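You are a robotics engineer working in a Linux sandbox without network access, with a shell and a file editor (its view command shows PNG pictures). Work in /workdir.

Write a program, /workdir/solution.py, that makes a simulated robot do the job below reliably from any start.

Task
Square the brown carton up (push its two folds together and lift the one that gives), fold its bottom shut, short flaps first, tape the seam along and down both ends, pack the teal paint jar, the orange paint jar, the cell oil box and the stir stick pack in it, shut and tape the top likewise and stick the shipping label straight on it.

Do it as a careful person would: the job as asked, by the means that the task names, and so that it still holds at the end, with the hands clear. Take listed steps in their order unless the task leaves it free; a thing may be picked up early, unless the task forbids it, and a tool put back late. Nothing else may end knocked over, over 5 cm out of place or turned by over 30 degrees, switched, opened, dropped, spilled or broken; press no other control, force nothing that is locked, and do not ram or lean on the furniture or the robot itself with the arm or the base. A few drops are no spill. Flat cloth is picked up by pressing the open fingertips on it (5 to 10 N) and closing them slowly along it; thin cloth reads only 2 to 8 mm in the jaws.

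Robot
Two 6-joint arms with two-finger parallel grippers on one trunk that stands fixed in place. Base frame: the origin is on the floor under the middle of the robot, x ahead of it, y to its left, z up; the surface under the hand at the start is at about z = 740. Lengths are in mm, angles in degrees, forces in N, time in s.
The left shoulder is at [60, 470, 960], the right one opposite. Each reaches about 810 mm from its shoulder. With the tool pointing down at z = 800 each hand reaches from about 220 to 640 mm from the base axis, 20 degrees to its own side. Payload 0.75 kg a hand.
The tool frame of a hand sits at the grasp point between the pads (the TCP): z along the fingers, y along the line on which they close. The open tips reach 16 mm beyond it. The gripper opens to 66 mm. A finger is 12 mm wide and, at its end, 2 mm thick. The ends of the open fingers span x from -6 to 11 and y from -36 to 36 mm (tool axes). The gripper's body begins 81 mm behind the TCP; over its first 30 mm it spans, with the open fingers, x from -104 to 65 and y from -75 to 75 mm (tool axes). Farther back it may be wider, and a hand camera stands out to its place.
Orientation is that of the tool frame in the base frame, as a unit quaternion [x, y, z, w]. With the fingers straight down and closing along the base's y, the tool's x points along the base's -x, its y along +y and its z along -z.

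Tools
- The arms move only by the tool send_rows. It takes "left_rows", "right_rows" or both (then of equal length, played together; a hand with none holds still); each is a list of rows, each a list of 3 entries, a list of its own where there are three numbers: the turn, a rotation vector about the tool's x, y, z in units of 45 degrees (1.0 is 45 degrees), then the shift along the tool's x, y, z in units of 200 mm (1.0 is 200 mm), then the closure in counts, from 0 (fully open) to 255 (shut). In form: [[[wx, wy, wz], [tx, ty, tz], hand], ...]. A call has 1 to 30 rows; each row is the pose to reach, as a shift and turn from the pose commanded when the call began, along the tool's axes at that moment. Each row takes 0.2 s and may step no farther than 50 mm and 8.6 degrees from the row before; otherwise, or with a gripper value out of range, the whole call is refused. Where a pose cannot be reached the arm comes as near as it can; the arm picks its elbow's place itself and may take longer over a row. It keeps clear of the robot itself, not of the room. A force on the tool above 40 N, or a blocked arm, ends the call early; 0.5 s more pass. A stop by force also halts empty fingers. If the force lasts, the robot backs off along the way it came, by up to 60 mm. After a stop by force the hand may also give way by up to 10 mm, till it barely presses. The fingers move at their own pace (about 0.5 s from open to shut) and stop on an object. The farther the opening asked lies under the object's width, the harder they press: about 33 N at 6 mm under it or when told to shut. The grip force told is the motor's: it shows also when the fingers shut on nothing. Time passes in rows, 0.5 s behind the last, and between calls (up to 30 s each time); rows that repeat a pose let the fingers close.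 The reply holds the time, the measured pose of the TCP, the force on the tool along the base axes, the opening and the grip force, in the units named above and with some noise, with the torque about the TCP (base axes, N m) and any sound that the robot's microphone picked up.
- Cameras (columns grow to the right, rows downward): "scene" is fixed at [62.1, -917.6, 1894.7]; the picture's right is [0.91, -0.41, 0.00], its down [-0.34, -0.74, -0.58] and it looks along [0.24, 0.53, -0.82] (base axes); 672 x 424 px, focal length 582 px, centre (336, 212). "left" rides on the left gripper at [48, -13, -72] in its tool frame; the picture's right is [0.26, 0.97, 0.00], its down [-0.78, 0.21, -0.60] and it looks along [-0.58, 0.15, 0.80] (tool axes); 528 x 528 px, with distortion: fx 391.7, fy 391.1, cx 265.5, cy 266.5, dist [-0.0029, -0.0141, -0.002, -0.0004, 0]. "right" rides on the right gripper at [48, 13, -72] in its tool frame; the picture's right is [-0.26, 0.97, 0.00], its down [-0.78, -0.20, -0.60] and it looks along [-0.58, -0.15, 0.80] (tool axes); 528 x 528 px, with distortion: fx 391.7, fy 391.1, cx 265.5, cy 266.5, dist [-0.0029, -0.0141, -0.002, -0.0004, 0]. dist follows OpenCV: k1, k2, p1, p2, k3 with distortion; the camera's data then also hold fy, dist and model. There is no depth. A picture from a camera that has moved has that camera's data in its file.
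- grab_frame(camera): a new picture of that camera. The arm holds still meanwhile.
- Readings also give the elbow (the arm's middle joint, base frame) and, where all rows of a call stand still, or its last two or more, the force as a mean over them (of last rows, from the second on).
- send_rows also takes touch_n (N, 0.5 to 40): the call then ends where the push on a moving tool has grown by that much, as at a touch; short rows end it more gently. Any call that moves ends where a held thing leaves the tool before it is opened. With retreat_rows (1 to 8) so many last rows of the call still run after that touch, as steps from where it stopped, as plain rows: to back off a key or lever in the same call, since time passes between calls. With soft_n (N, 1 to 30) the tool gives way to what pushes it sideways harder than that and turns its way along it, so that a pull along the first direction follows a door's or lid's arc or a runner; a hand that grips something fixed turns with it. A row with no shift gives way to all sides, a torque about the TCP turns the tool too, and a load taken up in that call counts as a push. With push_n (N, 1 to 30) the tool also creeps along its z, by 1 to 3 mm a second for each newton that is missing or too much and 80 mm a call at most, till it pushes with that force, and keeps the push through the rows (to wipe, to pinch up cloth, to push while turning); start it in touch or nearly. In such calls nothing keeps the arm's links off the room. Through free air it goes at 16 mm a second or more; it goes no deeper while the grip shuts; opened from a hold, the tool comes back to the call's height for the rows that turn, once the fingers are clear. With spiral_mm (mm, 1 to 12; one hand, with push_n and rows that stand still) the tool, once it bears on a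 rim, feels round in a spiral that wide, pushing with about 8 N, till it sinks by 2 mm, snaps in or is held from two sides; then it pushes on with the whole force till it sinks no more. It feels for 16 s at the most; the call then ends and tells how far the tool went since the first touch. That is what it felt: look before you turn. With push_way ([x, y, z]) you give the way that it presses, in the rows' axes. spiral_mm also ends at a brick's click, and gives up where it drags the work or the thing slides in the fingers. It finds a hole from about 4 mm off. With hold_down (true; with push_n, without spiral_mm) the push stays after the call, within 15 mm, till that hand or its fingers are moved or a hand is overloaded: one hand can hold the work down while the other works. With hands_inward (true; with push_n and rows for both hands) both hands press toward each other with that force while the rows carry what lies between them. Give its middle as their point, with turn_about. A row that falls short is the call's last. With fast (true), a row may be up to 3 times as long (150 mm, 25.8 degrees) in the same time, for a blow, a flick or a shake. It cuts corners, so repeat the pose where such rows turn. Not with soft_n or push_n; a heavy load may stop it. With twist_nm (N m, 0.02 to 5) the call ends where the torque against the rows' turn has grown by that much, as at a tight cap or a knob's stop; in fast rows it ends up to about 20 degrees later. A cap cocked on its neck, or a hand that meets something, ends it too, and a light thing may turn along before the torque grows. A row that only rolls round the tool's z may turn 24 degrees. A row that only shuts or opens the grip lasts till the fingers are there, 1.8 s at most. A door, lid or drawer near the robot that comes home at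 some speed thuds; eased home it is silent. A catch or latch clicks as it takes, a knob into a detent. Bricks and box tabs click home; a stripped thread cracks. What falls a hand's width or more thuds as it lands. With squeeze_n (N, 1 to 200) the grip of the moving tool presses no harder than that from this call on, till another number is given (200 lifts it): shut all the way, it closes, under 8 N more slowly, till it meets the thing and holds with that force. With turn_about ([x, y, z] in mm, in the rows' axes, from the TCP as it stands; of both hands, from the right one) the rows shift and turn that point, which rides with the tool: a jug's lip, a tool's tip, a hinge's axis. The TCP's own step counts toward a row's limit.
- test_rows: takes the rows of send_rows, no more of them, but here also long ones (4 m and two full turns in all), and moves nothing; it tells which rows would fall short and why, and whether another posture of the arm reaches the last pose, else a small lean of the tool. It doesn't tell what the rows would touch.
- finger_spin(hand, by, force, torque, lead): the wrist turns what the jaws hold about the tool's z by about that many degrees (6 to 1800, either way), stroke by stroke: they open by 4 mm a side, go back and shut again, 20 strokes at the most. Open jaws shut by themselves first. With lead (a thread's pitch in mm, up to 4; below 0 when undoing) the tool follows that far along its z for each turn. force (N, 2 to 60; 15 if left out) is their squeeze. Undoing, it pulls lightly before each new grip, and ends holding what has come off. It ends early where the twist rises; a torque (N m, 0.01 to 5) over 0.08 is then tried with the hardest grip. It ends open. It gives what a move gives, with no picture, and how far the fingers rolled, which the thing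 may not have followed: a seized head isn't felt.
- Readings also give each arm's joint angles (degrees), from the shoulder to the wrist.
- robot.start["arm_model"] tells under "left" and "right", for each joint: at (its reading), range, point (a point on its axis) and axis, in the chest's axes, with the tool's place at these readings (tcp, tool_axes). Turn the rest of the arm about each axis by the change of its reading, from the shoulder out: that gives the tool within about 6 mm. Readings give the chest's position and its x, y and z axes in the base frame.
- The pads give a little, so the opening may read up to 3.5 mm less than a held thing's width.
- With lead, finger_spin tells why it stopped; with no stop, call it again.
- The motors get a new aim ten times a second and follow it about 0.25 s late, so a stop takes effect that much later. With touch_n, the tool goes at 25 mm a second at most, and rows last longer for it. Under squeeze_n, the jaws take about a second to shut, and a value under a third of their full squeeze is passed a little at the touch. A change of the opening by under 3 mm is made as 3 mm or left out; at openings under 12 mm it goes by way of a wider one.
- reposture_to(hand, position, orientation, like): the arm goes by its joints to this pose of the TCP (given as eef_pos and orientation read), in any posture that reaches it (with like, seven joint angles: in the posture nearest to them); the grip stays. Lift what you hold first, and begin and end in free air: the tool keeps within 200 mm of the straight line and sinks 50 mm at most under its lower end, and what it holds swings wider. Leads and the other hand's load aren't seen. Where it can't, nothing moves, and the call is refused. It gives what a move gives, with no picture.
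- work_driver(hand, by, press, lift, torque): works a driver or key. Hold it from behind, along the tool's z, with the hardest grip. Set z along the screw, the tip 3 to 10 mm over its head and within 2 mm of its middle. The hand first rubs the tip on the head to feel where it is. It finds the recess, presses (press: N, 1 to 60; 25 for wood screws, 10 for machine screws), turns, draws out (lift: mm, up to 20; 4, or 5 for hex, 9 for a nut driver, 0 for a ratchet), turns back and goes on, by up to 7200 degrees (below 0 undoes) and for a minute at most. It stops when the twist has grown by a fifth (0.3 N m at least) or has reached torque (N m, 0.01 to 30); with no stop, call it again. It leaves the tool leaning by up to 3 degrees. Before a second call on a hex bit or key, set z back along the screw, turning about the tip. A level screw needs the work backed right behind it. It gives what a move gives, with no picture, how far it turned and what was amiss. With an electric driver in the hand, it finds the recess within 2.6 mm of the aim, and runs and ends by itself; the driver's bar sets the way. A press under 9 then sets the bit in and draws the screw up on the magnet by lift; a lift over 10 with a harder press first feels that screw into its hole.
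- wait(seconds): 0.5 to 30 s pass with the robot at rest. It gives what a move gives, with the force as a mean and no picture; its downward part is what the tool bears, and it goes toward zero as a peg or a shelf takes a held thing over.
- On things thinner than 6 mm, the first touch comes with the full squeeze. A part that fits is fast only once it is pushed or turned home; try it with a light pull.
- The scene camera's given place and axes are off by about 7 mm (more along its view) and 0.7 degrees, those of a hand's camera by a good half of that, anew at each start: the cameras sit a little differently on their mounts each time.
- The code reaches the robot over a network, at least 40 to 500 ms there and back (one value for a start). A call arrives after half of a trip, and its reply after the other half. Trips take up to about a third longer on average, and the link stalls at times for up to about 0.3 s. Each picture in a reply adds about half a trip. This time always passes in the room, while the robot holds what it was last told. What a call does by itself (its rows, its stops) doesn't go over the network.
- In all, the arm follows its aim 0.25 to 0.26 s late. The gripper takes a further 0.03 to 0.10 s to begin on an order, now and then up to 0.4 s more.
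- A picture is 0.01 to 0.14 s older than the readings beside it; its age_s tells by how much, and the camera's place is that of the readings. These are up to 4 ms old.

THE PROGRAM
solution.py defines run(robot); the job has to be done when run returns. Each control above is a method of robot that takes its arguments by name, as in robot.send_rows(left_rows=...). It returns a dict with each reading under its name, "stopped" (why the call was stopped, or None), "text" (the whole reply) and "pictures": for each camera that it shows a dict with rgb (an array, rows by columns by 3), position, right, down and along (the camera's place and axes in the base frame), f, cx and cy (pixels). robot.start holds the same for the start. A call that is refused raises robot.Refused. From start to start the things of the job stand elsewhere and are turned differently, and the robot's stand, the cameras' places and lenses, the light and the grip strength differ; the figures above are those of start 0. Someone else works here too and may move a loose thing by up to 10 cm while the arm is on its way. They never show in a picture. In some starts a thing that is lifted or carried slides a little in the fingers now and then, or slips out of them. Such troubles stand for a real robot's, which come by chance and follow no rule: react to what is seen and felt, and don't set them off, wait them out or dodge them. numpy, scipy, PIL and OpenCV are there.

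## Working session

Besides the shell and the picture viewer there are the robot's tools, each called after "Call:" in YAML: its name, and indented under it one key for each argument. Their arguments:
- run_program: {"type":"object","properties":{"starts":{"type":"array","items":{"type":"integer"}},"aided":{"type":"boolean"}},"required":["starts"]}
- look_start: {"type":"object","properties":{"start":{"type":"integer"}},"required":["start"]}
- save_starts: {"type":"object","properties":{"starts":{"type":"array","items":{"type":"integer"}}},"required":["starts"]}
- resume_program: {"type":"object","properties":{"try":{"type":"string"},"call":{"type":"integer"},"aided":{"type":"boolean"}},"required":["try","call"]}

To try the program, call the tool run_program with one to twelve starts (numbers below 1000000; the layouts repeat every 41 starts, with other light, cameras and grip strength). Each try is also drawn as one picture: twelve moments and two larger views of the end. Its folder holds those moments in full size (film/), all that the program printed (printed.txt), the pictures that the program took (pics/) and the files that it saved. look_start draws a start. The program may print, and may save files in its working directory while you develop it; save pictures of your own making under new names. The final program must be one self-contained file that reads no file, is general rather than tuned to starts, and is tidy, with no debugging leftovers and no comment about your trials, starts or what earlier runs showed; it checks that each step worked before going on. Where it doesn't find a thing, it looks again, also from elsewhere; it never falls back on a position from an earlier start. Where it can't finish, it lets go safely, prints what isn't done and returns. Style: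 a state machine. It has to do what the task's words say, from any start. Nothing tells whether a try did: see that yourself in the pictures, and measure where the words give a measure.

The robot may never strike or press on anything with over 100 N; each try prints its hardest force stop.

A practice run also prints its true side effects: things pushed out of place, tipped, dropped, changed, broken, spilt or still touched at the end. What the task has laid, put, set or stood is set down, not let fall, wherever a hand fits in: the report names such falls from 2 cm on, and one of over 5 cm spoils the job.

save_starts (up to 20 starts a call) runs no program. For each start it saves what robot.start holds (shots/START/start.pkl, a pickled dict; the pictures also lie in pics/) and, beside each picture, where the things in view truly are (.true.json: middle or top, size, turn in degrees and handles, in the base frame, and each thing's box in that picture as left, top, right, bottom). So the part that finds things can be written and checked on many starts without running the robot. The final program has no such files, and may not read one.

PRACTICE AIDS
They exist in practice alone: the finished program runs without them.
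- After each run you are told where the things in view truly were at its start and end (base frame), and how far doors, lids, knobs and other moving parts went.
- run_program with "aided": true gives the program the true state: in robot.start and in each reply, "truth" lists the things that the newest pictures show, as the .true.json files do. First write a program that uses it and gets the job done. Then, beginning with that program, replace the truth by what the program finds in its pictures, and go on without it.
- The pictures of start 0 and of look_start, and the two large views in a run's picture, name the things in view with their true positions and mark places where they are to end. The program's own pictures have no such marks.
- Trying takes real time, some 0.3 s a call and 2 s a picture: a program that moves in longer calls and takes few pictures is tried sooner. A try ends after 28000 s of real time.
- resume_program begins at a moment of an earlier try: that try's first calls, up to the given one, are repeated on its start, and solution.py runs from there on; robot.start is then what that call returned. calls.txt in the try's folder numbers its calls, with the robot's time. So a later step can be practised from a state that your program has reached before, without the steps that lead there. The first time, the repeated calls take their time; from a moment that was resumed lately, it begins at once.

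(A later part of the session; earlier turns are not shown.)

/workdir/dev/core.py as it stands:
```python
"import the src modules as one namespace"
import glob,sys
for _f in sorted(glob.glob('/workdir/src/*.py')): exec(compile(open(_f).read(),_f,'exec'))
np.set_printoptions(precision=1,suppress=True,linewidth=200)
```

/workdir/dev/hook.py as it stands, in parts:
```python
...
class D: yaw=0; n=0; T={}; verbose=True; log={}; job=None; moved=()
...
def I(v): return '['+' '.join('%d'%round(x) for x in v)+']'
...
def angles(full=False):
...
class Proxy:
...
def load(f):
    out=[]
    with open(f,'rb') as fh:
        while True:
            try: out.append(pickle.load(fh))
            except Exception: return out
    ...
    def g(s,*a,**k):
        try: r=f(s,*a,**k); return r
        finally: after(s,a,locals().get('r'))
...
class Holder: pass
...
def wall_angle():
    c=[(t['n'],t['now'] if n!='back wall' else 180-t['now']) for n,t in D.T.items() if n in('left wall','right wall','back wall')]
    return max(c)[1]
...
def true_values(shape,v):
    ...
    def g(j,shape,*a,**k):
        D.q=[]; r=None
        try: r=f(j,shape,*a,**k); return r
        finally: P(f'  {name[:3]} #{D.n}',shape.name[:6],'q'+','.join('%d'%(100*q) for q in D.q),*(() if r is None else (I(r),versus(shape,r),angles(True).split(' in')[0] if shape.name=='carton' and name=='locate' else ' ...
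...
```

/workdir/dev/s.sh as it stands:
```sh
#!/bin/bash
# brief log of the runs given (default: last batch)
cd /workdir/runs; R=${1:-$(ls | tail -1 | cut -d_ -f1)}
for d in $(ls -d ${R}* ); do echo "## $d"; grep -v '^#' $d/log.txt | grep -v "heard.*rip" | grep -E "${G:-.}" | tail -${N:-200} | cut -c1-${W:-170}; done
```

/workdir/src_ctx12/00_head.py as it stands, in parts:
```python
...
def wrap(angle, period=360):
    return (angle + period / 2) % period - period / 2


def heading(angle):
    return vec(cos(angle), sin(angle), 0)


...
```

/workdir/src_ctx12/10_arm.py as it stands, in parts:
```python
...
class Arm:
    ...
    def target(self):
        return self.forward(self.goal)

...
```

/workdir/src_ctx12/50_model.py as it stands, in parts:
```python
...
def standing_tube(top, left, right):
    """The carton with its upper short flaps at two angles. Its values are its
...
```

Call:
run_program:
  starts: [82,86,92,95,115,84,87,99,109,116]
  aided: true

```text
start 82: the program ran to its end; ended at 1850 s after 949 calls; force stops 0; side effects: none; picture: runs/122_start82/film.png
truly, at the start (base frame, mm): teal paint jar middle [441.0, 78.0, 769.0], turned -94.0 degrees; brown carton inside top [313.0, -268.0, 818.0], turned -83.0 degrees; orange paint jar middle [434.0, -21.0, 769.0], turned -94.0 degrees; cell oil box middle [343.0, 101.0, 766.0], turned -94.0 degrees; stir stick pack middle [335.0, -2.0, 761.0], turned -94.0 degrees; shipping label middle [558.0, -1.0, 815.0], turned -111.0 degrees; order board middle [382.0, 33.0, 744.0], turned -94.0 degrees; brown carton back wall middle [376.0, -412.0, 751.0], turned to 178.0 degrees (shut 90.0, open 0.0); brown carton left wall middle [354.0, -233.0, 748.0], turned to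 2.0 degrees (shut 90.0, open 0.0); label feeder middle [583.0, -10.0, 777.0], turned -111.0 degrees; brown carton left bottom flap middle [269.0, -243.0, 748.0], turned to 0.0 degrees (shut 90.0, open 0.0); brown carton back bottom flap middle [288.0, -423.0, 751.0], turned to 0.0 degrees (shut 90.0, open 0.0); brown carton front bottom flap middle [269.0, -274.0, 742.0], turned to 0.0 degrees (shut 90.0, open 0.0); brown carton left top flap middle [438.0, -223.0, 748.0], turned to 0.0 degrees (shut 90.0, open 0.0); brown carton right wall middle [380.0, -442.0, 744.0], turned to 2.0 degrees (shut 90.0, open 0.0); brown carton back top flap middle [464.0, -401.0, 751.0], turned to 0.0 degrees (shut 90.0, open 0.0)
truly, at the end (base frame, mm): brown carton middle [411.0, -170.0, 792.0], turned -39.0 degrees; shipping label middle [385.0, -205.0, 845.0], turned -131.0 degrees; brown carton back top flap middle [336.0, -258.0, 843.0], turned to 90.6 degrees (shut 90.0, open 0.0); brown carton right top flap middle [416.0, -272.0, 834.0], turned to 97.7 degrees (shut 90.0, open 0.0); brown carton back wall middle [312.0, -288.0, 792.0], turned to 89.2 degrees (shut 90.0, open 0.0); brown carton right wall middle [445.0, -296.0, 792.0], turned to 90.8 degrees (shut 90.0, open 0.0); brown carton front top flap middle [387.0, -200.0, 843.0], turned to 90.7 degrees (shut 90.0, open 0.0); brown carton left top flap middle [308.0, -186.0, 835.0], turned to 96.2 degrees (shut 90.0, open 0.0); red tape gun middle [469.0, -672.0, 777.0], turned -5.0 degrees
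truly, parts that move: brown carton back wall turns from 90 (shut) to 0 (open) degrees: 178 at the start, 45 to 178 on the way, 89.2 at the end; brown carton left wall turns from 90 (shut) to 0 (open) degrees: 2 at the start, 2 to 135 on the way, 90.8 at the end; brown carton left bottom flap turns from 90 (shut) to 0 (open) degrees: 0 at the start, 0 to 158.9 on the way, 89.7 at the end; brown carton back bottom flap turns from 90 (shut) to 0 (open) degrees: 0 at the start, -18.3 to 90.7 on the way, 90 at the end; brown carton front bottom flap turns from 90 (shut) to 0 (open) degrees: 0 at the start, -2.1 to 90.5 on the way, 90 at the end; brown carton left top flap turns from 90 (shut) to 0 (open) degrees: 0 at the start, 0 to 168.1 on the way, 96.2 at the end; brown carton right wall turns from 90 (shut) to 0 (open) degrees: 2 at the start, 2 to 135 on the way, 90.8 at the end; brown carton back top flap turns from 90 (shut) to 0 (open) degrees: 0 at the start, -1.4 to 90.8 on the way, 90.6 at the end

start 86: the program ran to its end; ended at 1696 s after 881 calls; force stops 0; side effects: none; picture: runs/122_start86/film.png
truly, at the start (base frame, mm): brown carton middle [414.0, -203.0, 742.0], turned -97.0 degrees; teal paint jar middle [340.0, 51.0, 769.0], turned 71.0 degrees; brown carton inside top [369.0, -197.0, 818.0], turned -97.0 degrees; orange paint jar middle [373.0, 145.0, 769.0], turned 71.0 degrees; cell oil box middle [429.0, 4.0, 766.0], turned 71.0 degrees; stir stick pack middle [463.0, 101.0, 761.0], turned 71.0 degrees; shipping label middle [606.0, 105.0, 815.0], turned -91.0 degrees; brown carton back wall middle [395.0, -351.0, 751.0], turned to 178.0 degrees (shut 90.0, open 0.0); brown carton left wall middle [417.0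, -173.0, 748.0], turned to 2.0 degrees (shut 90.0, open 0.0); brown carton back top flap middle [483.0, -362.0, 751.0], turned to 0.0 degrees (shut 90.0, open 0.0); brown carton front top flap middle [502.0, -214.0, 742.0], turned to 0.0 degrees (shut 90.0, open 0.0); brown carton right wall middle [391.0, -382.0, 744.0], turned to 2.0 degrees (shut 90.0, open 0.0); brown carton left top flap middle [502.0, -183.0, 748.0], turned to 0.0 degrees (shut 90.0, open 0.0); brown carton back bottom flap middle [307.0, -340.0, 751.0], turned to 0.0 degrees (shut 90.0, open 0.0); brown carton front bottom flap middle [326.0, -192.0, 742.0], turned to 0.0 degrees (shut 90.0, open 0.0); brown carton left bottom flap middle [333.0, -162.0, 748.0], turned to 0.0 degrees (shut 90.0, open 0.0)
truly, at the end (base frame, mm): brown carton middle [460.0, -138.0, 792.0], turned -38.0 degrees; shipping label middle [431.0, -176.0, 845.0], turned -130.0 degrees; brown carton back top flap middle [390.0, -230.0, 843.0], turned to 90.7 degrees (shut 90.0, open 0.0); brown carton right top flap middle [467.0, -241.0, 835.0], turned to 96.3 degrees (shut 90.0, open 0.0); red tape gun middle [492.0, -564.0, 777.0], turned 18.0 degrees; brown carton back wall middle [366.0, -260.0, 792.0], turned to 90.4 degrees (shut 90.0, open 0.0); brown carton right wall middle [497.0, -265.0, 792.0], turned to 89.6 degrees (shut 90.0, open 0.0); tape gun board middle [487.0, -574.0, 744.0], turned -74.0 degrees; brown carton front top flap middle [436.0, -168.0, 843.0], turned to 90.6 degrees (shut 90.0, open 0.0); brown carton left top flap middle [359.0, -157.0, 836.0], turned to 94.9 degrees (shut 90.0, open 0.0)
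truly, parts that move: brown carton back wall turns from 90 (shut) to 0 (open) degrees: 178 at the start, 45 to 178 on the way, 90.4 at the end; brown carton left wall turns from 90 (shut) to 0 (open) degrees: 2 at the start, 2 to 135 on the way, 89.6 at the end; brown carton back top flap turns from 90 (shut) to 0 (open) degrees: 0 at the start, -1 to 90.7 on the way, 90.7 at the end; brown carton front top flap turns from 90 (shut) to 0 (open) degrees: 0 at the start, -1.6 to 90.7 on the way, 90.6 at the end; brown carton right wall turns from 90 (shut) to 0 (open) degrees: 2 at the start, 2 to 135 on the way, 89.6 at the end; brown carton left top flap turns from 90 (shut) to 0 (open) degrees: 0 at the start, 0 to 164.5 on the way, 94.9 at the end; brown carton back bottom flap turns from 90 (shut) to 0 (open) degrees: 0 at the start, -17.9 to 90.4 on the way, 90 at the end; brown carton front bottom flap turns from 90 (shut) to 0 (open) degrees: 0 at the start, -2.1 to 90.4 on the way, 90 at the end

start 92: the program ran to its end; ended at 989 s after 469 calls; force stops 1, the hardest at 62 N; side effects: none; picture: runs/122_start92/film.png
truly, at the start (base frame, mm): brown carton middle [395.0, -99.0, 742.0], turned -103.0 degrees; teal paint jar middle [437.0, 214.0, 769.0], turned -93.0 degrees; brown carton inside top [351.0, -89.0, 818.0], turned -103.0 degrees; orange paint jar middle [432.0, 114.0, 769.0], turned -93.0 degrees; cell oil box middle [338.0, 233.0, 766.0], turned -93.0 degrees; stir stick pack middle [333.0, 131.0, 761.0], turned -93.0 degrees; shipping label middle [546.0, 94.0, 815.0], turned -105.0 degrees; brown carton left bottom flap middle [318.0, -51.0, 748.0], turned to 0.0 degrees (shut 90.0, open 0.0); order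 board middle [380.0, 166.0, 744.0], turned -93.0 degrees; brown carton front bottom flap middle [308.0, -80.0, 742.0], turned to 0.0 degrees (shut 90.0, open 0.0); brown carton left wall middle [401.0, -70.0, 748.0], turned to 2.0 degrees (shut 90.0, open 0.0); brown carton back bottom flap middle [275.0, -226.0, 751.0], turned to 0.0 degrees (shut 90.0, open 0.0); brown carton right bottom flap middle [273.0, -256.0, 744.0], turned to -0.0 degrees (shut 90.0, open 0.0); brown carton back wall middle [362.0, -245.0, 751.0], turned to 178.0 degrees (shut 90.0, open 0.0); brown carton left top flap middle [484.0, -88.0, 748.0], turned to 0.0 degrees (shut 90.0, open 0.0); brown carton right wall middle [355.0, -275.0, 744.0], turned to 2.0 degrees (shut 90.0, open 0.0)
truly, at the end (base frame, mm): brown carton middle [408.0, -147.0, 792.0], turned -65.0 degrees; teal paint jar middle [437.0, 214.0, 769.0], turned -93.0 degrees; orange paint jar middle [432.0, 114.0, 769.0], turned -93.0 degrees; cell oil box middle [338.0, 233.0, 766.0], turned -93.0 degrees; stir stick pack middle [333.0, 131.0, 761.0], turned -93.0 degrees; shipping label middle [546.0, 94.0, 815.0], turned -105.0 degrees; brown carton right top flap middle [384.0, -277.0, 877.0], turned to 1.2 degrees (shut 90.0, open 0.0); red tape gun middle [319.0, -562.0, 777.0], turned 29.0 degrees; brown carton back top flap middle [270.0, -214.0, 881.0], turned to 0.8 degrees (shut 90.0, open 0.0); brown carton right wall middle [384.0, -278.0, 792.0], turned to 88.7 degrees (shut 90.0, open 0.0); tape gun board middle [429.0, -511.0, 744.0], turned -81.0 degrees; brown carton front top flap middle [408.0, -147.0, 881.0], turned to -0.0 degrees (shut 90.0, open 0.0); brown carton back wall middle [270.0,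 -215.0, 792.0], turned to 91.3 degrees (shut 90.0, open 0.0); brown carton right bottom flap middle [367.0, -243.0, 746.0], turned to 90.8 degrees (shut 90.0, open 0.0)
truly, parts that move: brown carton left bottom flap turns from 90 (shut) to 0 (open) degrees: 0 at the start, 0 to 156.8 on the way, 90.1 at the end; brown carton front bottom flap turns from 90 (shut) to 0 (open) degrees: 0 at the start, -2.8 to 90.5 on the way, 90.3 at the end; brown carton left wall turns from 90 (shut) to 0 (open) degrees: 2 at the start, 2 to 135 on the way, 88.7 at the end; brown carton back bottom flap turns from 90 (shut) to 0 (open) degrees: 0 at the start, -16.1 to 90.6 on the way, 90.3 at the end; brown carton right bottom flap turns from 90 (shut) to 0 (open) degrees: -0 at the start, -0 to 168.1 on the way, 90.8 at the end; brown carton back wall turns from 90 (shut) to 0 (open) degrees: 178 at the start, 45 to 178 on the way, 91.3 at the end; brown carton left top flap turns from 90 (shut) to 0 (open) degrees: 0 at the start, -2.5 to 14.2 on the way, 4.1 at the end; brown carton right wall turns from 90 (shut) to 0 (open) degrees: 2 at the start, 2 to 135 on the way, 88.7 at the end

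start 95: the program ran to its end; ended at 1426 s after 749 calls; force stops 0; side effects: order board was pushed out of place; picture: runs/122_start95/film.png
truly, at the start (base frame, mm): brown carton middle [475.0, -192.0, 742.0], turned -119.0 degrees; teal paint jar middle [349.0, 12.0, 769.0], turned 95.0 degrees; brown carton inside top [436.0, -171.0, 818.0], turned -119.0 degrees; orange paint jar middle [341.0, 112.0, 769.0], turned 95.0 degrees; cell oil box middle [450.0, 5.0, 766.0], turned 95.0 degrees; stir stick pack middle [441.0, 108.0, 761.0], turned 95.0 degrees; shipping label middle [603.0, 102.0, 815.0], turned -110.0 degrees; brown carton back wall middle [403.0, -324.0, 751.0], turned to 178.0 degrees (shut 90.0, open 0.0); brown carton back top flap middle [481.0, -366.0, 751.0], turned to 0.0 degrees (shut 90.0, open 0.0); brown carton back bottom flap middle [325.0, -281.0, 751.0], turned to 0.0 degrees (shut 90.0, open 0.0); brown carton left wall middle [489.0, -166.0, 748.0], turned to 2.0 degrees (shut 90.0, open 0.0); brown carton front top flap middle [553.0, -235.0, 742.0], turned to 0.0 degrees (shut 90.0, open 0.0); brown carton front bottom flap middle [397.0, -150.0, 742.0], turned to 0.0 degrees (shut 90.0, open 0.0); brown carton left top flap middle [564.0, -206.0, 748.0], turned to 0.0 degrees (shut 90.0, open 0.0); brown carton left bottom flap middle [415.0, -125.0, 748.0], turned to 0.0 degrees (shut 90.0, open 0.0); order board middle [400.0, 66.0, 744.0], turned 95.0 degrees
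truly, at the end (base frame, mm): brown carton middle [480.0, -234.0, 793.0], turned -85.0 degrees; orange paint jar middle [355.0, -236.0, 766.0], turned -83.0 degrees; brown carton right top flap middle [408.0, -311.0, 839.0], turned to 89.8 degrees (shut 90.0, open 0.0); brown carton back top flap middle [327.0, -250.0, 881.0], turned to -0.0 degrees (shut 90.0, open 0.0); brown carton front top flap middle [480.0, -234.0, 881.0], turned to -1.0 degrees (shut 90.0, open 0.0); brown carton right wall middle [412.0, -349.0, 792.0], turned to 88.4 degrees (shut 90.0, open 0.0); red tape gun middle [476.0, -570.0, 777.0], turned 0.0 degrees; brown carton back wall middle [327.0, -250.0, 792.0], turned to 91.6 degrees (shut 90.0, open 0.0); brown carton left top flap middle [398.0, -167.0, 861.0], turned to 55.4 degrees (shut 90.0, open 0.0); tape gun board middle [473.0, -577.0, 744.0], turned -92.0 degrees
truly, parts that move: brown carton back wall turns from 90 (shut) to 0 (open) degrees: 178 at the start, 45 to 178 on the way, 91.6 at the end; brown carton back top flap turns from 90 (shut) to 0 (open) degrees: 0 at the start, -1.6 to 4.1 on the way, -0 at the end; brown carton back bottom flap turns from 90 (shut) to 0 (open) degrees: 0 at the start, -20.1 to 90.5 on the way, 90.4 at the end; brown carton left wall turns from 90 (shut) to 0 (open) degrees: 2 at the start, 2 to 135 on the way, 88.4 at the end; brown carton front top flap turns from 90 (shut) to 0 (open) degrees: 0 at the start, -1.8 to 1.8 on the way, -1 at the end; brown carton front bottom flap turns from 90 (shut) to 0 (open) degrees: 0 at the start, -2.1 to 90.4 on the way, 90 at the end; brown carton left top flap turns from 90 (shut) to 0 (open) degrees: 0 at the start, 0 to 106.3 on the way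, 55.4 at the end; brown carton left bottom flap turns from 90 (shut) to 0 (open) degrees: 0 at the start, 0 to 159.9 on the way, 89.7 at the end

start 115: the program ran to its end; ended at 1749 s after 970 calls; force stops 0; side effects: none; picture: runs/122_start115/film.png
truly, at the start (base frame, mm): brown carton middle [436.0, -271.0, 742.0], turned 1.0 degrees; teal paint jar middle [302.0, 136.0, 769.0], turned 14.0 degrees; brown carton inside top [437.0, -316.0, 818.0], turned 1.0 degrees; orange paint jar middle [399.0, 160.0, 769.0], turned 14.0 degrees; cell oil box middle [312.0, 35.0, 766.0], turned 14.0 degrees; stir stick pack middle [412.0, 60.0, 761.0], turned 14.0 degrees; shipping label middle [578.0, -34.0, 815.0], turned -101.0 degrees; brown carton left wall middle [406.0, -271.0, 748.0], turned to 2.0 degrees (shut 90.0, open 0.0); order board middle [364.0, 95.0, 744.0], turned 14.0 degrees; brown carton left bottom flap middle [407.0, -356.0, 748.0], turned to 0.0 degrees (shut 90.0, open 0.0); brown carton left top flap middle [405.0, -186.0, 748.0], turned to 0.0 degrees (shut 90.0, open 0.0); brown carton front bottom flap middle [437.0, -360.0, 742.0], turned to 0.0 degrees (shut 90.0, open 0.0); brown carton front top flap middle [435.0, -182.0, 742.0], turned to 0.0 degrees (shut 90.0, open 0.0); brown carton back wall middle [586.0, -269.0, 751.0], turned to 178.0 degrees (shut 90.0, open 0.0); brown carton back bottom flap middle [587.0, -358.0, 751.0], turned to 0.0 degrees (shut 90.0, open 0.0); brown carton back top flap middle [585.0, -181.0, 751.0], turned to 0.0 degrees (shut 90.0, open 0.0)
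truly, at the end (base frame, mm): brown carton middle [407.0, -110.0, 792.0], turned -38.0 degrees; shipping label middle [383.0, -145.0, 845.0], turned -129.0 degrees; brown carton back top flap middle [339.0, -204.0, 843.0], turned to 90.5 degrees (shut 90.0, open 0.0); brown carton right wall middle [445.0, -238.0, 792.0], turned to 88.0 degrees (shut 90.0, open 0.0); brown carton back wall middle [316.0, -234.0, 792.0], turned to 92.0 degrees (shut 90.0, open 0.0); red tape gun middle [453.0, -692.0, 777.0], turned 24.0 degrees; brown carton front top flap middle [383.0, -140.0, 843.0], turned to 90.4 degrees (shut 90.0, open 0.0); brown carton left top flap middle [308.0, -128.0, 837.0], turned to 92.8 degrees (shut 90.0, open 0.0)
truly, parts that move: brown carton left wall turns from 90 (shut) to 0 (open) degrees: 2 at the start, 2 to 135 on the way, 88 at the end; brown carton left bottom flap turns from 90 (shut) to 0 (open) degrees: 0 at the start, 0 to 158.9 on the way, 89.7 at the end; brown carton left top flap turns from 90 (shut) to 0 (open) degrees: 0 at the start, 0 to 167.9 on the way, 92.8 at the end; brown carton front bottom flap turns from 90 (shut) to 0 (open) degrees: 0 at the start, -2.5 to 90.4 on the way, 90 at the end; brown carton front top flap turns from 90 (shut) to 0 (open) degrees: 0 at the start, -1.6 to 90.5 on the way, 90.4 at the end; brown carton back wall turns from 90 (shut) to 0 (open) degrees: 178 at the start, 45 to 178 on the way, 92 at the end; brown carton back bottom flap turns from 90 (shut) to 0 (open) degrees: 0 at the start, -19.2 to 90.6 on the way, 90 at the end; brown carton back top flap turns from 90 (shut) to 0 (open) degrees: 0 at the start, -1.6 to 90.5 on the way, 90.5 at the end

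start 84: the program ran to its end; ended at 1831 s after 981 calls; force stops 0; side effects: none; picture: runs/122_start84/film.png
truly, at the start (base frame, mm): brown carton middle [387.0, -225.0, 742.0], turned -72.0 degrees; teal paint jar middle [300.0, 44.0, 769.0], turned 67.0 degrees; brown carton inside top [345.0, -238.0, 818.0], turned -72.0 degrees; orange paint jar middle [339.0, 136.0, 769.0], turned 67.0 degrees; cell oil box middle [386.0, -9.0, 766.0], turned 67.0 degrees; stir stick pack middle [426.0, 85.0, 761.0], turned 67.0 degrees; shipping label middle [581.0, -27.0, 815.0], turned -116.0 degrees; order board middle [370.0, 68.0, 744.0], turned 67.0 degrees; brown carton left bottom flap middle [297.0, -222.0, 748.0], turned to 0.0 degrees (shut 90.0, open 0.0); brown carton front bottom flap middle [303.0, -252.0, 742.0], turned to 0.0 degrees (shut 90.0, open 0.0); brown carton left wall middle [378.0, -196.0, 748.0], turned to 2.0 degrees (shut 90.0, open 0.0); brown carton back bottom flap middle [349.0, -395.0, 751.0], turned to 0.0 degrees (shut 90.0, open 0.0); brown carton back wall middle [433.0, -367.0, 751.0], turned to 178.0 degrees (shut 90.0, open 0.0); brown carton left top flap middle [459.0, -170.0, 748.0], turned to 0.0 degrees (shut 90.0, open 0.0); brown carton front top flap middle [472.0, -197.0, 742.0], turned to 0.0 degrees (shut 90.0, open 0.0); brown carton back top flap middle [518.0, -340.0, 751.0], turned to 0.0 degrees (shut 90.0, open 0.0)
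truly, at the end (base frame, mm): brown carton middle [404.0, -150.0, 792.0], turned -37.0 degrees; shipping label middle [379.0, -189.0, 845.0], turned -128.0 degrees; brown carton back top flap middle [339.0, -245.0, 843.0], turned to 90.4 degrees (shut 90.0, open 0.0); brown carton back wall middle [316.0, -275.0, 792.0], turned to 91.9 degrees (shut 90.0, open 0.0); brown carton front top flap middle [381.0, -180.0, 843.0], turned to 90.3 degrees (shut 90.0, open 0.0); brown carton left top flap middle [306.0, -170.0, 838.0], turned to 91.4 degrees (shut 90.0, open 0.0); red tape gun middle [444.0, -708.0, 777.0], turned 4.0 degrees
truly, parts that move: brown carton left bottom flap turns from 90 (shut) to 0 (open) degrees: 0 at the start, 0 to 152.4 on the way, 89.7 at the end; brown carton front bottom flap turns from 90 (shut) to 0 (open) degrees: 0 at the start, -2.9 to 90.4 on the way, 90 at the end; brown carton left wall turns from 90 (shut) to 0 (open) degrees: 2 at the start, 2 to 135 on the way, 88.1 at the end; brown carton back bottom flap turns from 90 (shut) to 0 (open) degrees: 0 at the start, -17.6 to 90.4 on the way, 90 at the end; brown carton back wall turns from 90 (shut) to 0 (open) degrees: 178 at the start, 45 to 178 on the way, 91.9 at the end; brown carton left top flap turns from 90 (shut) to 0 (open) degrees: 0 at the start, 0 to 158.7 on the way, 91.4 at the end; brown carton front top flap turns from 90 (shut) to 0 (open) degrees: 0 at the start, -1.3 to 90.4 on the way, 90.3 at the end; brown carton back top flap turns from 90 (shut) to 0 (open) degrees: 0 at the start, -2 to 90.5 on the way, 90.4 at the end

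start 87: the program ran to its end; ended at 1690 s after 854 calls; force stops 0; side effects: none; picture: runs/122_start87/film.png
truly, at the start (base frame, mm): brown carton middle [457.0, -317.0, 742.0], turned -59.0 degrees; teal paint jar middle [445.0, 121.0, 769.0], turned -96.0 degrees; brown carton inside top [419.0, -340.0, 818.0], turned -59.0 degrees; orange paint jar middle [434.0, 21.0, 769.0], turned -96.0 degrees; cell oil box middle [347.0, 146.0, 766.0], turned -96.0 degrees; stir stick pack middle [336.0, 44.0, 761.0], turned -96.0 degrees; shipping label middle [564.0, -69.0, 815.0], turned -80.0 degrees; brown carton left bottom flap middle [369.0, -335.0, 748.0], turned to 0.0 degrees (shut 90.0, open 0.0); brown carton front bottom flap middle [381.0, -362.0, 742.0], turned to 0.0 degrees (shut 90.0, open 0.0); brown carton left wall middle [441.0, -291.0, 748.0], turned to 2.0 degrees (shut 90.0, open 0.0); order board middle [385.0, 77.0, 744.0], turned -96.0 degrees; brown carton back bottom flap middle [458.0, -491.0, 751.0], turned to 0.0 degrees (shut 90.0, open 0.0); brown carton left top flap middle [514.0, -247.0, 748.0], turned to 0.0 degrees (shut 90.0, open 0.0); brown carton back wall middle [534.0, -445.0, 751.0], turned to 178.0 degrees (shut 90.0, open 0.0); brown carton front top flap middle [533.0, -271.0, 742.0], turned to 0.0 degrees (shut 90.0, open 0.0); brown carton back top flap middle [610.0, -399.0, 751.0], turned to 0.0 degrees (shut 90.0, open 0.0)
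truly, at the end (base frame, mm): brown carton middle [406.0, -255.0, 792.0], turned -39.0 degrees; shipping label middle [381.0, -286.0, 845.0], turned 46.0 degrees; brown carton back top flap middle [333.0, -345.0, 843.0], turned to 90.8 degrees (shut 90.0, open 0.0); brown carton front top flap middle [381.0, -285.0, 843.0], turned to 90.8 degrees (shut 90.0, open 0.0); brown carton left top flap middle [304.0, -271.0, 834.0], turned to 97.4 degrees (shut 90.0, open 0.0); brown carton left wall middle [274.0, -247.0, 792.0], turned to 89.8 degrees (shut 90.0, open 0.0)
truly, parts that move: brown carton left bottom flap turns from 90 (shut) to 0 (open) degrees: 0 at the start, 0 to 158.9 on the way, 89.7 at the end; brown carton front bottom flap turns from 90 (shut) to 0 (open) degrees: 0 at the start, -2.2 to 90.7 on the way, 90 at the end; brown carton left wall turns from 90 (shut) to 0 (open) degrees: 2 at the start, 2 to 135 on the way, 89.8 at the end; brown carton back bottom flap turns from 90 (shut) to 0 (open) degrees: 0 at the start, -17.5 to 90.7 on the way, 90 at the end; brown carton left top flap turns from 90 (shut) to 0 (open) degrees: 0 at the start, 0 to 168.6 on the way, 97.4 at the end; brown carton back wall turns from 90 (shut) to 0 (open) degrees: 178 at the start, 45 to 178 on the way, 90.2 at the end; brown carton front top flap turns from 90 (shut) to 0 (open) degrees: 0 at the start, -1.5 to 90.9 on the way, 90.8 at the end; brown carton back top flap turns from 90 (shut) to 0 (open) degrees: 0 at the start, -1.8 to 90.9 on the way, 90.8 at the end

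start 99: the program ran to its end; ended at 706 s after 382 calls; force stops 0; side effects: order board was pushed out of place; picture: runs/122_start99/film.png
truly, at the start (base frame, mm): brown carton middle [446.0, -241.0, 742.0], turned -112.0 degrees; teal paint jar middle [429.0, 70.0, 769.0], turned -79.0 degrees; brown carton inside top [405.0, -224.0, 818.0], turned -112.0 degrees; orange paint jar middle [449.0, -28.0, 769.0], turned -79.0 degrees; cell oil box middle [328.0, 65.0, 766.0], turned -79.0 degrees; stir stick pack middle [349.0, -36.0, 761.0], turned -79.0 degrees; shipping label middle [582.0, -40.0, 815.0], turned -69.0 degrees; brown carton back bottom flap middle [307.0, -346.0, 751.0], turned to 0.0 degrees (shut 90.0, open 0.0); brown carton back wall middle [389.0, -380.0, 751.0], turned to 178.0 degrees (shut 90.0, open 0.0); brown carton front bottom flap middle [364.0, -207.0, 742.0], turned to 0.0 degrees (shut 90.0, open 0.0); brown carton left bottom flap middle [379.0, -181.0, 748.0], turned to 0.0 degrees (shut 90.0, open 0.0); order board middle [385.0, 10.0, 744.0], turned -79.0 degrees; brown carton back top flap middle [471.0, -413.0, 751.0], turned to 0.0 degrees (shut 90.0, open 0.0); brown carton left wall middle [457.0, -213.0, 748.0], turned to 2.0 degrees (shut 90.0, open 0.0); brown carton front top flap middle [528.0, -275.0, 742.0], turned to 0.0 degrees (shut 90.0, open 0.0); brown carton left top flap middle [536.0, -245.0, 748.0], turned to 0.0 degrees (shut 90.0, open 0.0)
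truly, at the end (base frame, mm): brown carton middle [271.0, -239.0, 866.0], turned -82.0 degrees; teal paint jar middle [442.0, 221.0, 769.0], turned -85.0 degrees; brown carton inside top [347.0, -228.0, 911.0], turned -82.0 degrees; orange paint jar middle [451.0, 110.0, 769.0], turned -81.0 degrees; cell oil box middle [333.0, 207.0, 766.0], turned -81.0 degrees; stir stick pack middle [351.0, 106.0, 761.0], turned -80.0 degrees; shipping label middle [582.0, -40.0, 815.0], turned -69.0 degrees; brown carton right bottom flap middle [360.0, -307.0, 936.0], turned to 53.6 degrees (shut 90.0, open 0.0); brown carton right wall middle [363.0, -337.0, 866.0], turned to 87.3 degrees (shut 90.0, open 0.0); brown carton front bottom flap middle [271.0, -239.0, 955.0], turned to -0.4 degrees (shut 90.0, open 0.0); brown carton back bottom flap middle [429.0, -223.0, 955.0], turned to -7.4 degrees (shut 90.0, open 0.0); brown carton back wall middle [424.0, -224.0, 866.0], turned to 92.7 degrees (shut 90.0, open 0.0); brown carton left bottom flap middle [335.0, -157.0, 935.0], turned to 54.4 degrees (shut 90.0, open 0.0); brown carton right top flap middle [363.0, -337.0, 782.0], turned to -0.0 degrees (shut 90.0, open 0.0); red tape gun middle [449.0, -648.0, 777.0], turned 18.0 degrees; brown carton front top flap middle [270.0, -239.0, 778.0], turned to -1.5 degrees (shut 90.0, open 0.0)
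truly, parts that move: brown carton back bottom flap turns from 90 (shut) to 0 (open) degrees: 0 at the start, -19.1 to 0 on the way, -7.4 at the end; brown carton back wall turns from 90 (shut) to 0 (open) degrees: 178 at the start, 45 to 178 on the way, 92.7 at the end; brown carton front bottom flap turns from 90 (shut) to 0 (open) degrees: 0 at the start, -1.8 to 0.2 on the way, -0.4 at the end; brown carton left bottom flap turns from 90 (shut) to 0 (open) degrees: 0 at the start, 0 to 107.3 on the way, 54.4 at the end; brown carton back top flap turns from 90 (shut) to 0 (open) degrees: 0 at the start, 0 to 5.8 on the way, 5.1 at the end; brown carton left wall turns from 90 (shut) to 0 (open) degrees: 2 at the start, 2 to 135 on the way, 87.3 at the end; brown carton front top flap turns from 90 (shut) to 0 (open) degrees: 0 at the start, -1.5 to 1.5 on the way, -1.5 at the end; brown carton left top flap turns from 90 (shut) to 0 (open) degrees: 0 at the start, 0 to 0 on the way, 0 at the end

start 109: the program ran to its end; ended at 1337 s after 758 calls; force stops 3, the hardest at 56 N; side effects: order board was pushed out of place; picture: runs/122_start109/film.png
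truly, at the start (base frame, mm): brown carton middle [358.0, -359.0, 742.0], turned -77.0 degrees; teal paint jar middle [431.0, 28.0, 769.0], turned -88.0 degrees; brown carton inside top [315.0, -368.0, 818.0], turned -77.0 degrees; orange paint jar middle [435.0, -72.0, 769.0], turned -88.0 degrees; cell oil box middle [331.0, 39.0, 766.0], turned -88.0 degrees; stir stick pack middle [335.0, -64.0, 761.0], turned -88.0 degrees; shipping label middle [553.0, -119.0, 815.0], turned -98.0 degrees; order board middle [378.0, -24.0, 744.0], turned -88.0 degrees; brown carton left bottom flap middle [269.0, -348.0, 748.0], turned to 0.0 degrees (shut 90.0, open 0.0); brown carton front bottom flap middle [272.0, -378.0, 742.0], turned to 0.0 degrees (shut 90.0, open 0.0); brown carton left wall middle [352.0, -329.0, 748.0], turned to 2.0 degrees (shut 90.0, open 0.0); brown carton back bottom flap middle [304.0, -524.0, 751.0], turned to 0.0 degrees (shut 90.0, open 0.0); brown carton back wall middle [391.0, -505.0, 751.0], turned to 178.0 degrees (shut 90.0, open 0.0); brown carton right bottom flap middle [315.0, -553.0, 744.0], turned to -0.0 degrees (shut 90.0, open 0.0); brown carton right wall middle [398.0, -535.0, 744.0], turned to 2.0 degrees (shut 90.0, open 0.0); brown carton left top flap middle [435.0, -311.0, 748.0], turned to 0.0 degrees (shut 90.0, open 0.0)
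truly, at the end (base frame, mm): brown carton middle [435.0, -228.0, 792.0], turned -85.0 degrees; orange paint jar middle [308.0, -216.0, 767.0], turned 106.0 degrees; shipping label middle [553.0, -119.0, 815.0], turned -98.0 degrees; brown carton right top flap middle [364.0, -307.0, 856.0], turned to 63.3 degrees (shut 90.0, open 0.0); brown carton back top flap middle [282.0, -241.0, 881.0], turned to -0.2 degrees (shut 90.0, open 0.0); brown carton front top flap middle [435.0, -228.0, 881.0], turned to -0.4 degrees (shut 90.0, open 0.0); brown carton right wall middle [367.0, -341.0, 792.0], turned to 89.9 degrees (shut 90.0, open 0.0); brown carton left top flap middle [352.0, -159.0, 861.0], turned to 55.3 degrees (shut 90.0, open 0.0); brown carton back wall middle [282.0, -241.0, 793.0], turned to 90.1 degrees (shut 90.0, open 0.0); red tape gun middle [439.0, -744.0, 777.0], turned 8.0 degrees
truly, parts that move: brown carton left bottom flap turns from 90 (shut) to 0 (open) degrees: 0 at the start, 0 to 159.3 on the way, 89.7 at the end; brown carton front bottom flap turns from 90 (shut) to 0 (open) degrees: 0 at the start, -2.2 to 90.8 on the way, 89.9 at the end; brown carton left wall turns from 90 (shut) to 0 (open) degrees: 2 at the start, 2 to 135 on the way, 89.9 at the end; brown carton back bottom flap turns from 90 (shut) to 0 (open) degrees: 0 at the start, -17.4 to 90.8 on the way, 90.4 at the end; brown carton back wall turns from 90 (shut) to 0 (open) degrees: 178 at the start, 45 to 178 on the way, 90.1 at the end; brown carton right bottom flap turns from 90 (shut) to 0 (open) degrees: -0 at the start, -0 to 168.3 on the way, 89.8 at the end; brown carton right wall turns from 90 (shut) to 0 (open) degrees: 2 at the start, 2 to 135 on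 the way, 89.9 at the end; brown carton left top flap turns from 90 (shut) to 0 (open) degrees: 0 at the start, 0 to 103.2 on the way, 55.3 at the end

start 116: the program ran to its end; ended at 1822 s after 926 calls; force stops 0; side effects: none; picture: runs/122_start116/film.png
truly, at the start (base frame, mm): brown carton middle [413.0, -319.0, 742.0], turned -101.0 degrees; teal paint jar middle [440.0, -33.0, 769.0], turned -87.0 degrees; brown carton inside top [369.0, -310.0, 818.0], turned -101.0 degrees; orange paint jar middle [444.0, -132.0, 769.0], turned -87.0 degrees; cell oil box middle [339.0, -22.0, 766.0], turned -87.0 degrees; stir stick pack middle [344.0, -125.0, 761.0], turned -87.0 degrees; shipping label middle [558.0, -95.0, 815.0], turned -98.0 degrees; order board middle [387.0, -85.0, 744.0], turned -87.0 degrees; brown carton back bottom flap middle [297.0, -449.0, 751.0], turned to 0.0 degrees (shut 90.0, open 0.0); brown carton front bottom flap middle [326.0, -302.0, 742.0], turned to 0.0 degrees (shut 90.0, open 0.0); brown carton left bottom flap middle [335.0, -273.0, 748.0], turned to 0.0 degrees (shut 90.0, open 0.0); brown carton back wall middle [385.0, -466.0, 751.0], turned to 178.0 degrees (shut 90.0, open 0.0); brown carton left wall middle [418.0, -289.0, 748.0], turned to 2.0 degrees (shut 90.0, open 0.0); brown carton back top flap middle [472.0, -483.0, 751.0], turned to 0.0 degrees (shut 90.0, open 0.0); brown carton left top flap middle [502.0, -305.0, 748.0], turned to 0.0 degrees (shut 90.0, open 0.0); brown carton front top flap middle [500.0, -336.0, 742.0], turned to 0.0 degrees (shut 90.0, open 0.0)
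truly, at the end (base frame, mm): brown carton middle [409.0, -283.0, 792.0], turned -43.0 degrees; shipping label middle [378.0, -318.0, 845.0], turned -135.0 degrees; brown carton back top flap middle [334.0, -371.0, 843.0], turned to 90.5 degrees (shut 90.0, open 0.0); brown carton front top flap middle [383.0, -311.0, 843.0], turned to 90.4 degrees (shut 90.0, open 0.0); brown carton back wall middle [308.0, -399.0, 792.0], turned to 92.1 degrees (shut 90.0, open 0.0); brown carton left top flap middle [309.0, -293.0, 836.0], turned to 94.7 degrees (shut 90.0, open 0.0); brown carton left wall middle [280.0, -268.0, 792.0], turned to 87.9 degrees (shut 90.0, open 0.0); red tape gun middle [461.0, -715.0, 777.0], turned -5.0 degrees
truly, parts that move: brown carton back bottom flap turns from 90 (shut) to 0 (open) degrees: 0 at the start, -18.3 to 90.5 on the way, 90 at the end; brown carton front bottom flap turns from 90 (shut) to 0 (open) degrees: 0 at the start, -2 to 90.4 on the way, 90 at the end; brown carton left bottom flap turns from 90 (shut) to 0 (open) degrees: 0 at the start, 0 to 164.4 on the way, 89.7 at the end; brown carton back wall turns from 90 (shut) to 0 (open) degrees: 178 at the start, 45 to 178 on the way, 92.1 at the end; brown carton left wall turns from 90 (shut) to 0 (open) degrees: 2 at the start, 2 to 135 on the way, 87.9 at the end; brown carton back top flap turns from 90 (shut) to 0 (open) degrees: 0 at the start, -1.5 to 90.5 on the way, 90.5 at the end; brown carton left top flap turns from 90 (shut) to 0 (open) degrees: 0 at the start, 0 to 167.9 on the way, 94.7 at the end; brown carton front top flap turns from 90 (shut) to 0 (open) degrees: 0 at the start, -1.3 to 90.5 on the way, 90.4 at the end
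```

```bash
cd /workdir; G='TROUBLE|FAILED|SHORT|thud|sight' W=230 dev/s.sh 122 | sed 's/(the readings are from after the stop); the commanded pose is now the measured one//; s/ bite.*//'
```

```text
## 122_start109
   sight 289 q59,60,60 tilt 4.4 [5 0 -2] roller [-162 -16 54] true  roller[-167 -16 49] e90 turn[-3.7  0.5]
! TROUBLE 623 fold top short flaps: stopped in row 1 (right hand): the force on the tool passed its limit at 47 N  ['72:90', '72:70', '20:142', '20:
! TROUBLE 685 fold top short flaps: stopped in row 1 (right hand): the force on the tool passed its limit at 52 N  ['72:90', '72:70', '20:142', '20:
! TROUBLE 747 fold top short flaps: stopped in row 1 (right hand): the force on the tool passed its limit at 56 N  ['72:90', '72:70', '20:142', '20:
## 122_start115
! TROUBLE 266 fold bottom short flaps: a short flap does not go in far enough ['72:90', '72:75', '00:24']
   sight 400 q60,59,59 tilt 1.5 [6 0 2] roller [-169 1 54] true  roller[-172 2 52] e90 turn[-1.2  0.6]
   sight 812 q56,54,56 tilt 1.8 [5 0 1] roller [-166 0 52] true  roller[-170 2 49] e90 turn[-1.1  1. ]
## 122_start116
   sight 339 q65,64,66 tilt 2.2 [6 0 -1] roller [-171 -12 55] true  roller[-171 -12 53] e90 turn[-1.2  0.7]
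   sight 754 q66,53,66 tilt 3.8 [4 0 -2] roller [-169 -19 52] true  roller[-169 -20 50] e90 turn[-3.1  0.4]
## 122_start82
   sight 300 q65,66,64 tilt 1.4 [5 0 3] roller [-163 -4 53] true  roller[-163 -5 50] e90 turn[-1.   0.7]
! TROUBLE 356 tape bottom: the tape does not hold the flaps down ['74:156', '00:24']
   sight 384 q67,67,66 tilt 1.1 [5 0 4] roller [-162 -2 53] true  roller[-163 -3 50] e89 turn[-0.2  0.8]
   sight 793 q62,57,62 tilt 1.0 [6 0 3] roller [-163 -2 54] true  roller[-161 -1 52] e90 turn[-0.2  0. ]
## 122_start84
! TROUBLE 142 square up: a fold slipped off its finger ['70:66', '70:61', '00:24']
! TROUBLE 167 square up: a fold slipped off its finger ['70:66', '70:61', '00:24']
   sight 371 q61,61,61 tilt 0.0 [1 0 2] roller [-165 6 49] true  roller[-166 7 50] e89 turn[0.5 1. ]
   sight 787 q58,57,58 tilt -0.3 [3 0 2] roller [-165 5 49] true  roller[-165 7 50] e89 turn[0.9 0.9]
! TROUBLE 789 tape top: the carton seems to have moved ['74:154', '74:127', '65:139', '65:112']
   sight 822 q57,56,56 tilt -0.3 [2 0 2] roller [-166 5 49] true  roller[-167 7 49] e89 turn[0.9 0.9]
## 122_start86
   sight 299 q57,58,60 tilt 1.0 [5 0 2] roller [-164 0 54] true  roller[-166 2 52] e89 turn[-0.7  0.8]
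   sight 721 q59,60,59 tilt 0.9 [4 0 1] roller [-164 1 53] true  roller[-166 2 51] e90 turn[-0.8  0.6]
## 122_start87
   sight 299 q68,69,68 tilt 1.7 [5 0 -2] roller [-159 -9 52] true  roller[-160 -6 51] e90 turn[-1.6  0.6]
   sight 702 q61,61,61 tilt 2.0 [5 0 -1] roller [-160 -11 53] true  roller[-160 -7 52] e90 turn[-1.4  0.2]
## 122_start92
   sight 278 q60,60,59 tilt 2.0 [3 0 -1] roller [-157 -11 51] true  roller[-160 -7 50] e89 turn[-1.   0.8]
! TROUBLE 364 turn over: stopped in row 8 (right hand): the force on the tool passed its limit at 62 N  ['76:63', '76:49', '20:102', '20:80']
! TROUBLE 428 turn over: the carton cannot be brought to its place ['76:8', '72:146']
! TROUBLE 461 turn over: the carton slipped from between the hands ['76:63', '76:51', '00:24']
## 122_start95
   sight 318 q63,62,63 tilt 4.5 [7 0 -2] roller [-164 -16 56] true  roller[-170 -12 49] e90 turn[-3.6  0.1]
! TROUBLE 657 fold top short flaps: a short flap does not go in far enough ['72:90', '72:75', '00:24']
! TROUBLE 722 fold top short flaps: a short flap does not go in far enough ['72:90', '72:75', '00:24']
! TROUBLE 741 fold top short flaps: out of the left arm's reach ['72:84', '72:19', '65:34', '25:50']
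## 122_start99
! TROUBLE 261 fold bottom short flaps: a short flap does not go in far enough ['72:90', '72:75', '00:24']
! TROUBLE 317 fold bottom short flaps: a short flap does not go in far enough ['72:90', '72:75', '00:24']
! TROUBLE 374 fold bottom short flaps: a short flap does not go in far enough ['72:90', '72:75', '00:24']
```

```bash
cd /workdir/dev; cat > c.py <<'EOF'
"c.py RUN FROM TO: right tips in box axes with flap angles"
from hook import *
run,a,b=sys.argv[1],int(sys.argv[2]),int(sys.argv[3])
for n,k,v in load(glob.glob(f'/workdir/runs/{run}*/states.bin')[0]):
    if a<=n<=b:
        D.job,D.n,D.T,_=pickle.loads(v); j=D.job; B=j.box; A=np.c_[B.along,B.across,UP]; t=true_values(standing_tube(B.top,0,0),[0]*3)
        f=lambda m:f"{m.name[0]}{I((m.tips-B.centre)@A)} e{I((m.tips-m.target.at((0,0,16)))@A)} F{I(m.force@A)}"
        print(n,*[f(m) for m in j.rig.arms if m.name[0] in (sys.argv[4:] or ['r'])[0]],angles(True).split(' in')[0],'box'+I([*((vec(*t[:2],0)-vec(*j.dshift,0)-B.centre)@A)[:2],wrap(t[2]-B.seam,180)]) if t else '')
EOF
python3 c.py 122_start99 248 261; python3 c.py 122_start95 648 657;  python3 c.py 122_start109 616 623; G='\[\(' N=5 ./s.sh 122_start95 | head -3 | cut -c1-200; G='\[\(' N=5 ./s.sh 122_start109 | head -4 | cut -c1-200
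```

```text
248 r[-140 -52 99] e[0 -2 -1] F[1 2 4] W86 B:53,0,0,-4 box[2 1 0]
249 r[-133 -50 51] e[0 0 -1] F[0 1 2] W86 B:53,0,0,-4 box[2 1 0]
250 r[-118 -51 52] e[-1 -1 -1] F[-2 -4 -2] W86 B:53,0,0,-4 box[2 1 0]
251 r[-101 -49 52] e[-4 1 0] F[-5 -5 -3] W86 B:53,8,0,-4 box[2 1 0]
252 r[-83 -50 48] e[-3 0 2] F[-5 -3 1] W86 B:53,22,0,-4 box[2 0 -1]
253 r[-67 -49 37] e[-1 1 2] F[-2 2 6] W88 B:53,41,0,-4 box[3 1 0]
254 r[-60 -49 28] e[0 1 1] F[-3 2 10] W88 B:53,53,-1,-4 box[4 2 -1]
255 r[-106 12 53] e[1 -2 -1] F[-1 -5 -2] W88 B:53,24,0,-4 box[3 1 0]
256 r[-80 13 44] e[-2 -1 -1] F[-4 -5 -2] W88 B:53,28,0,-4 box[4 1 0]
257 r[-65 14 33] e[-3 0 2] F[-2 1 5] W88 B:53,46,0,-4 box[4 1 0]
258 r[-52 15 14] e[0 1 0] F[0 0 6] W88 B:53,69,0,-4 T:-,0,-,1 box[4 1 0]
259 r[-64 13 4] e[5 -1 4] F[5 6 5] W86 B:53,77,0,-4 T:-,0,-,1 box[3 1 0]
260 r[-64 20 2] e[7 6 19] F[-3 -10 25] W86 B:53,80,-1,-9 T:-,0,-,5 box[3 6 0]
261 r[-51 14 55] e[-1 0 0] F[-1 1 -4] W87 B:53,48,0,-7 T:0,-,1,- box[6 2 0]
648 r[-56 17 16] e[-3 3 2] F[-2 2 6] W88 B:89,89,90,- T:53,70,0,0 
649 r[-61 13 2] e[8 -1 2] F[4 2 6] W88 B:89,89,90,- T:53,86,0,0 
650 r[-66 13 -14] e[5 -1 3] F[0 -5 4] W88 B:89,89,90,- T:53,108,0,0 
651 r[-72 14 -27] e[5 0 2] F[3 3 6] W88 B:89,89,90,- T:53,129,0,0 
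652 r[-82 14 -37] e[3 0 0] F[5 0 7] W88 B:89,89,90,- T:53,149,0,0 
653 r[-81 14 -39] e[11 0 2] F[9 1 10] W88 B:89,89,90,- T:53,149,0,-1 
654 r[-83 10 -40] e[14 -4 2] F[15 1 3] W88 B:89,89,90,- T:53,149,0,-1 
655 r[-83 10 -40] e[17 -4 2] F[19 0 6] W88 B:89,89,90,- T:53,149,0,-1 
656 r[-84 10 -40] e[16 -4 2] F[20 -8 15] W88 B:89,89,90,- T:53,150,0,-1 
657 r[-51 14 56] e[-1 0 1] F[2 3 -4] W88 B:89,89,90,- T:53,88,0,0 
616 r[-80 13 44] e[-3 -1 -1] F[-4 -5 1] W89 B:89,89,90,- T:51,29,0,0 
617 r[-65 16 33] e[-3 2 1] F[-6 -5 3] W89 B:89,89,90,- T:51,48,0,0 
618 r[-53 16 14] e[-1 2 0] F[-1 2 7] W89 B:89,89,90,- T:51,71,0,0 
619 r[-62 12 2] e[7 -2 2] F[4 2 6] W89 B:89,89,90,- T:51,84,0,0 
620 r[-65 13 -14] e[6 -1 3] F[-1 -7 8] W89 B:89,89,90,- T:51,106,0,0 
623 r[-64 13 -14] e[0 0 0] F[1 1 2] W89 B:89,89,90,- T:51,107,0,0 
## 122_start95
    [('cell', '[9 -27]', 786.0, 5, -86)] W88 B:90,-,-,90 T:0,0,-,1
    [('stir', '[-46 17]', 747.0, 0, -178)] W88 B:90,-,90,- T:0,0,1,-
## 122_start109
    [('oran', '[16 -24]', 743.0, 8, 92), ('cell', '[10 -25]', 786.0, 8, 95)] W90 B:91,-,-,90 T:0,0,0,1
    [('cell', '[-11 -15]', 758.0, 46, 112), ('stir', '[-43 18]', 748.0, 1, 5)] W90 B:90,91,90,90 T:0,0,1,1
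    [('teal', '[15 45]', 743.0, 5, -91), ('oran', '[12 -49]', 743.0, 5, 98), ('cell', '[-16 -12]', 757.0, 72, 96), ('stir', '[-48 20]', 747.0, 0, 6)] W89 B:-,89,-,- T:51,
```

```bash
cd /workdir/dev; cat > p.py <<'EOF'
"p.py RUNGLOB [FROM TO]: goods in true box axes"
from hook import *
def rel(j,T,age):
    t=T['inside']; D.T=T; W=wall_angle(); u=heading(t['yaw']); nn=-np.cross(UP,u); c=vec(*t['top'])+75*cos(W)*u+75*(sin(W)-1)*nn
    B=Box(*c[:2],j.box.seam+wrap(t['yaw']-j.box.seam,180),ON_BOTTOM); A=np.c_[B.along,B.across,UP]
    return B,A,' '.join(g.name[0]+I([*((vec(*t['centre'])-B.centre)@A)[:2],t['foot_top_z'][0]-740,t['tilt']]+([] if g.round else [wrap(t['yaw']-B.seam,90)])) for g in GOODS for t in [T[g.name]] if t['n']>=age)
for d in sorted(sum([glob.glob(f'/workdir/runs/{x}*') for x in sys.argv[1].split(',')],[])):
    for n,k,v in load(d+'/states.bin'):
        if len(sys.argv)>2:
            if int(sys.argv[2])<=n<=int(sys.argv[3]):
                j,_,T,_=pickle.loads(v); B,A,s=rel(j,T,n); print(n,'r'+I((j.right.tips-vec(*j.dshift,0)-B.centre)@A),'F'+I(j.right.force@A),'g%.0f'%j.right.gap,s)
        elif n>450:
            j,_,T,_=pickle.loads(v)
            if j.state=='fold top short flaps':
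                B,A,s=rel(j,T,n-200); print(d[-3:],s,'est'+I(((j.box.centre-B.centre)@A)[:2]),'dshift'+I((vec(*j.dshift,0)@A)[:2])); break
EOF
python3 p.py 119,122; G='== (pack st|fold top s)' ./s.sh 122_start109 | head -3
```

```text
106 t[16 45 3 6] o[14 -25 3 5] c[10 -35 46 5 4] s[-42 19 7 0 -2] est[2 0] dshift[2 -2]
115 t[13 49 3 5] o[8 -24 3 5] c[10 -29 46 5 2] s[-46 22 7 0 1] est[-4 -3] dshift[-1 -6]
t83 t[14 -10 3 5] o[14 -79 3 5] c[9 -86 46 5 0] s[-43 -36 7 0 -1] est[-3 -57] dshift[-4 -2]
109 t[10 42 3 8] o[10 -23 3 8] c[-17 -15 18 46 17] s[-49 19 8 1 0] est[-6 1] dshift[-2 0]
115 t[16 44 3 6] o[11 -49 3 6] c[-4 -35 44 6 11] s[-44 19 7 0 -2] est[-2 -6] dshift[-1 -6]
116 t[17 45 3 6] o[13 -29 3 5] c[6 -36 45 5 6] s[-43 19 7 0 -1] est[6 -1] dshift[6 -4]
t82 t[15 42 3 6] o[14 -30 3 5] c[-7 -34 44 5 20] s[-45 15 8 0 -1] est[-3 3] dshift[0 1]
t84 t[17 44 2 6] o[14 -28 2 5] c[8 -38 46 5 1] s[-44 19 7 0 -1] est[-3 -5] dshift[-3 -6]
t86 t[13 46 2 5] o[2 -48 3 0] c[2 -38 45 0 0] s[-48 18 7 0 0] est[-6 -1] dshift[-3 -1]
t87 t[17 -10 3 7] o[12 -82 3 9] c[7 -86 46 9 0] s[-45 -35 9 2 0] est[-3 -49] dshift[-1 4]
t95 t[14 -13 3 5] o[15 -80 3 5] c[9 -84 46 5 -2] s[-48 -41 7 0 -4] est[-1 -57] dshift[-2 -1]
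## 122_start109
== pack stir sticks @522
== fold top short flaps @569
```

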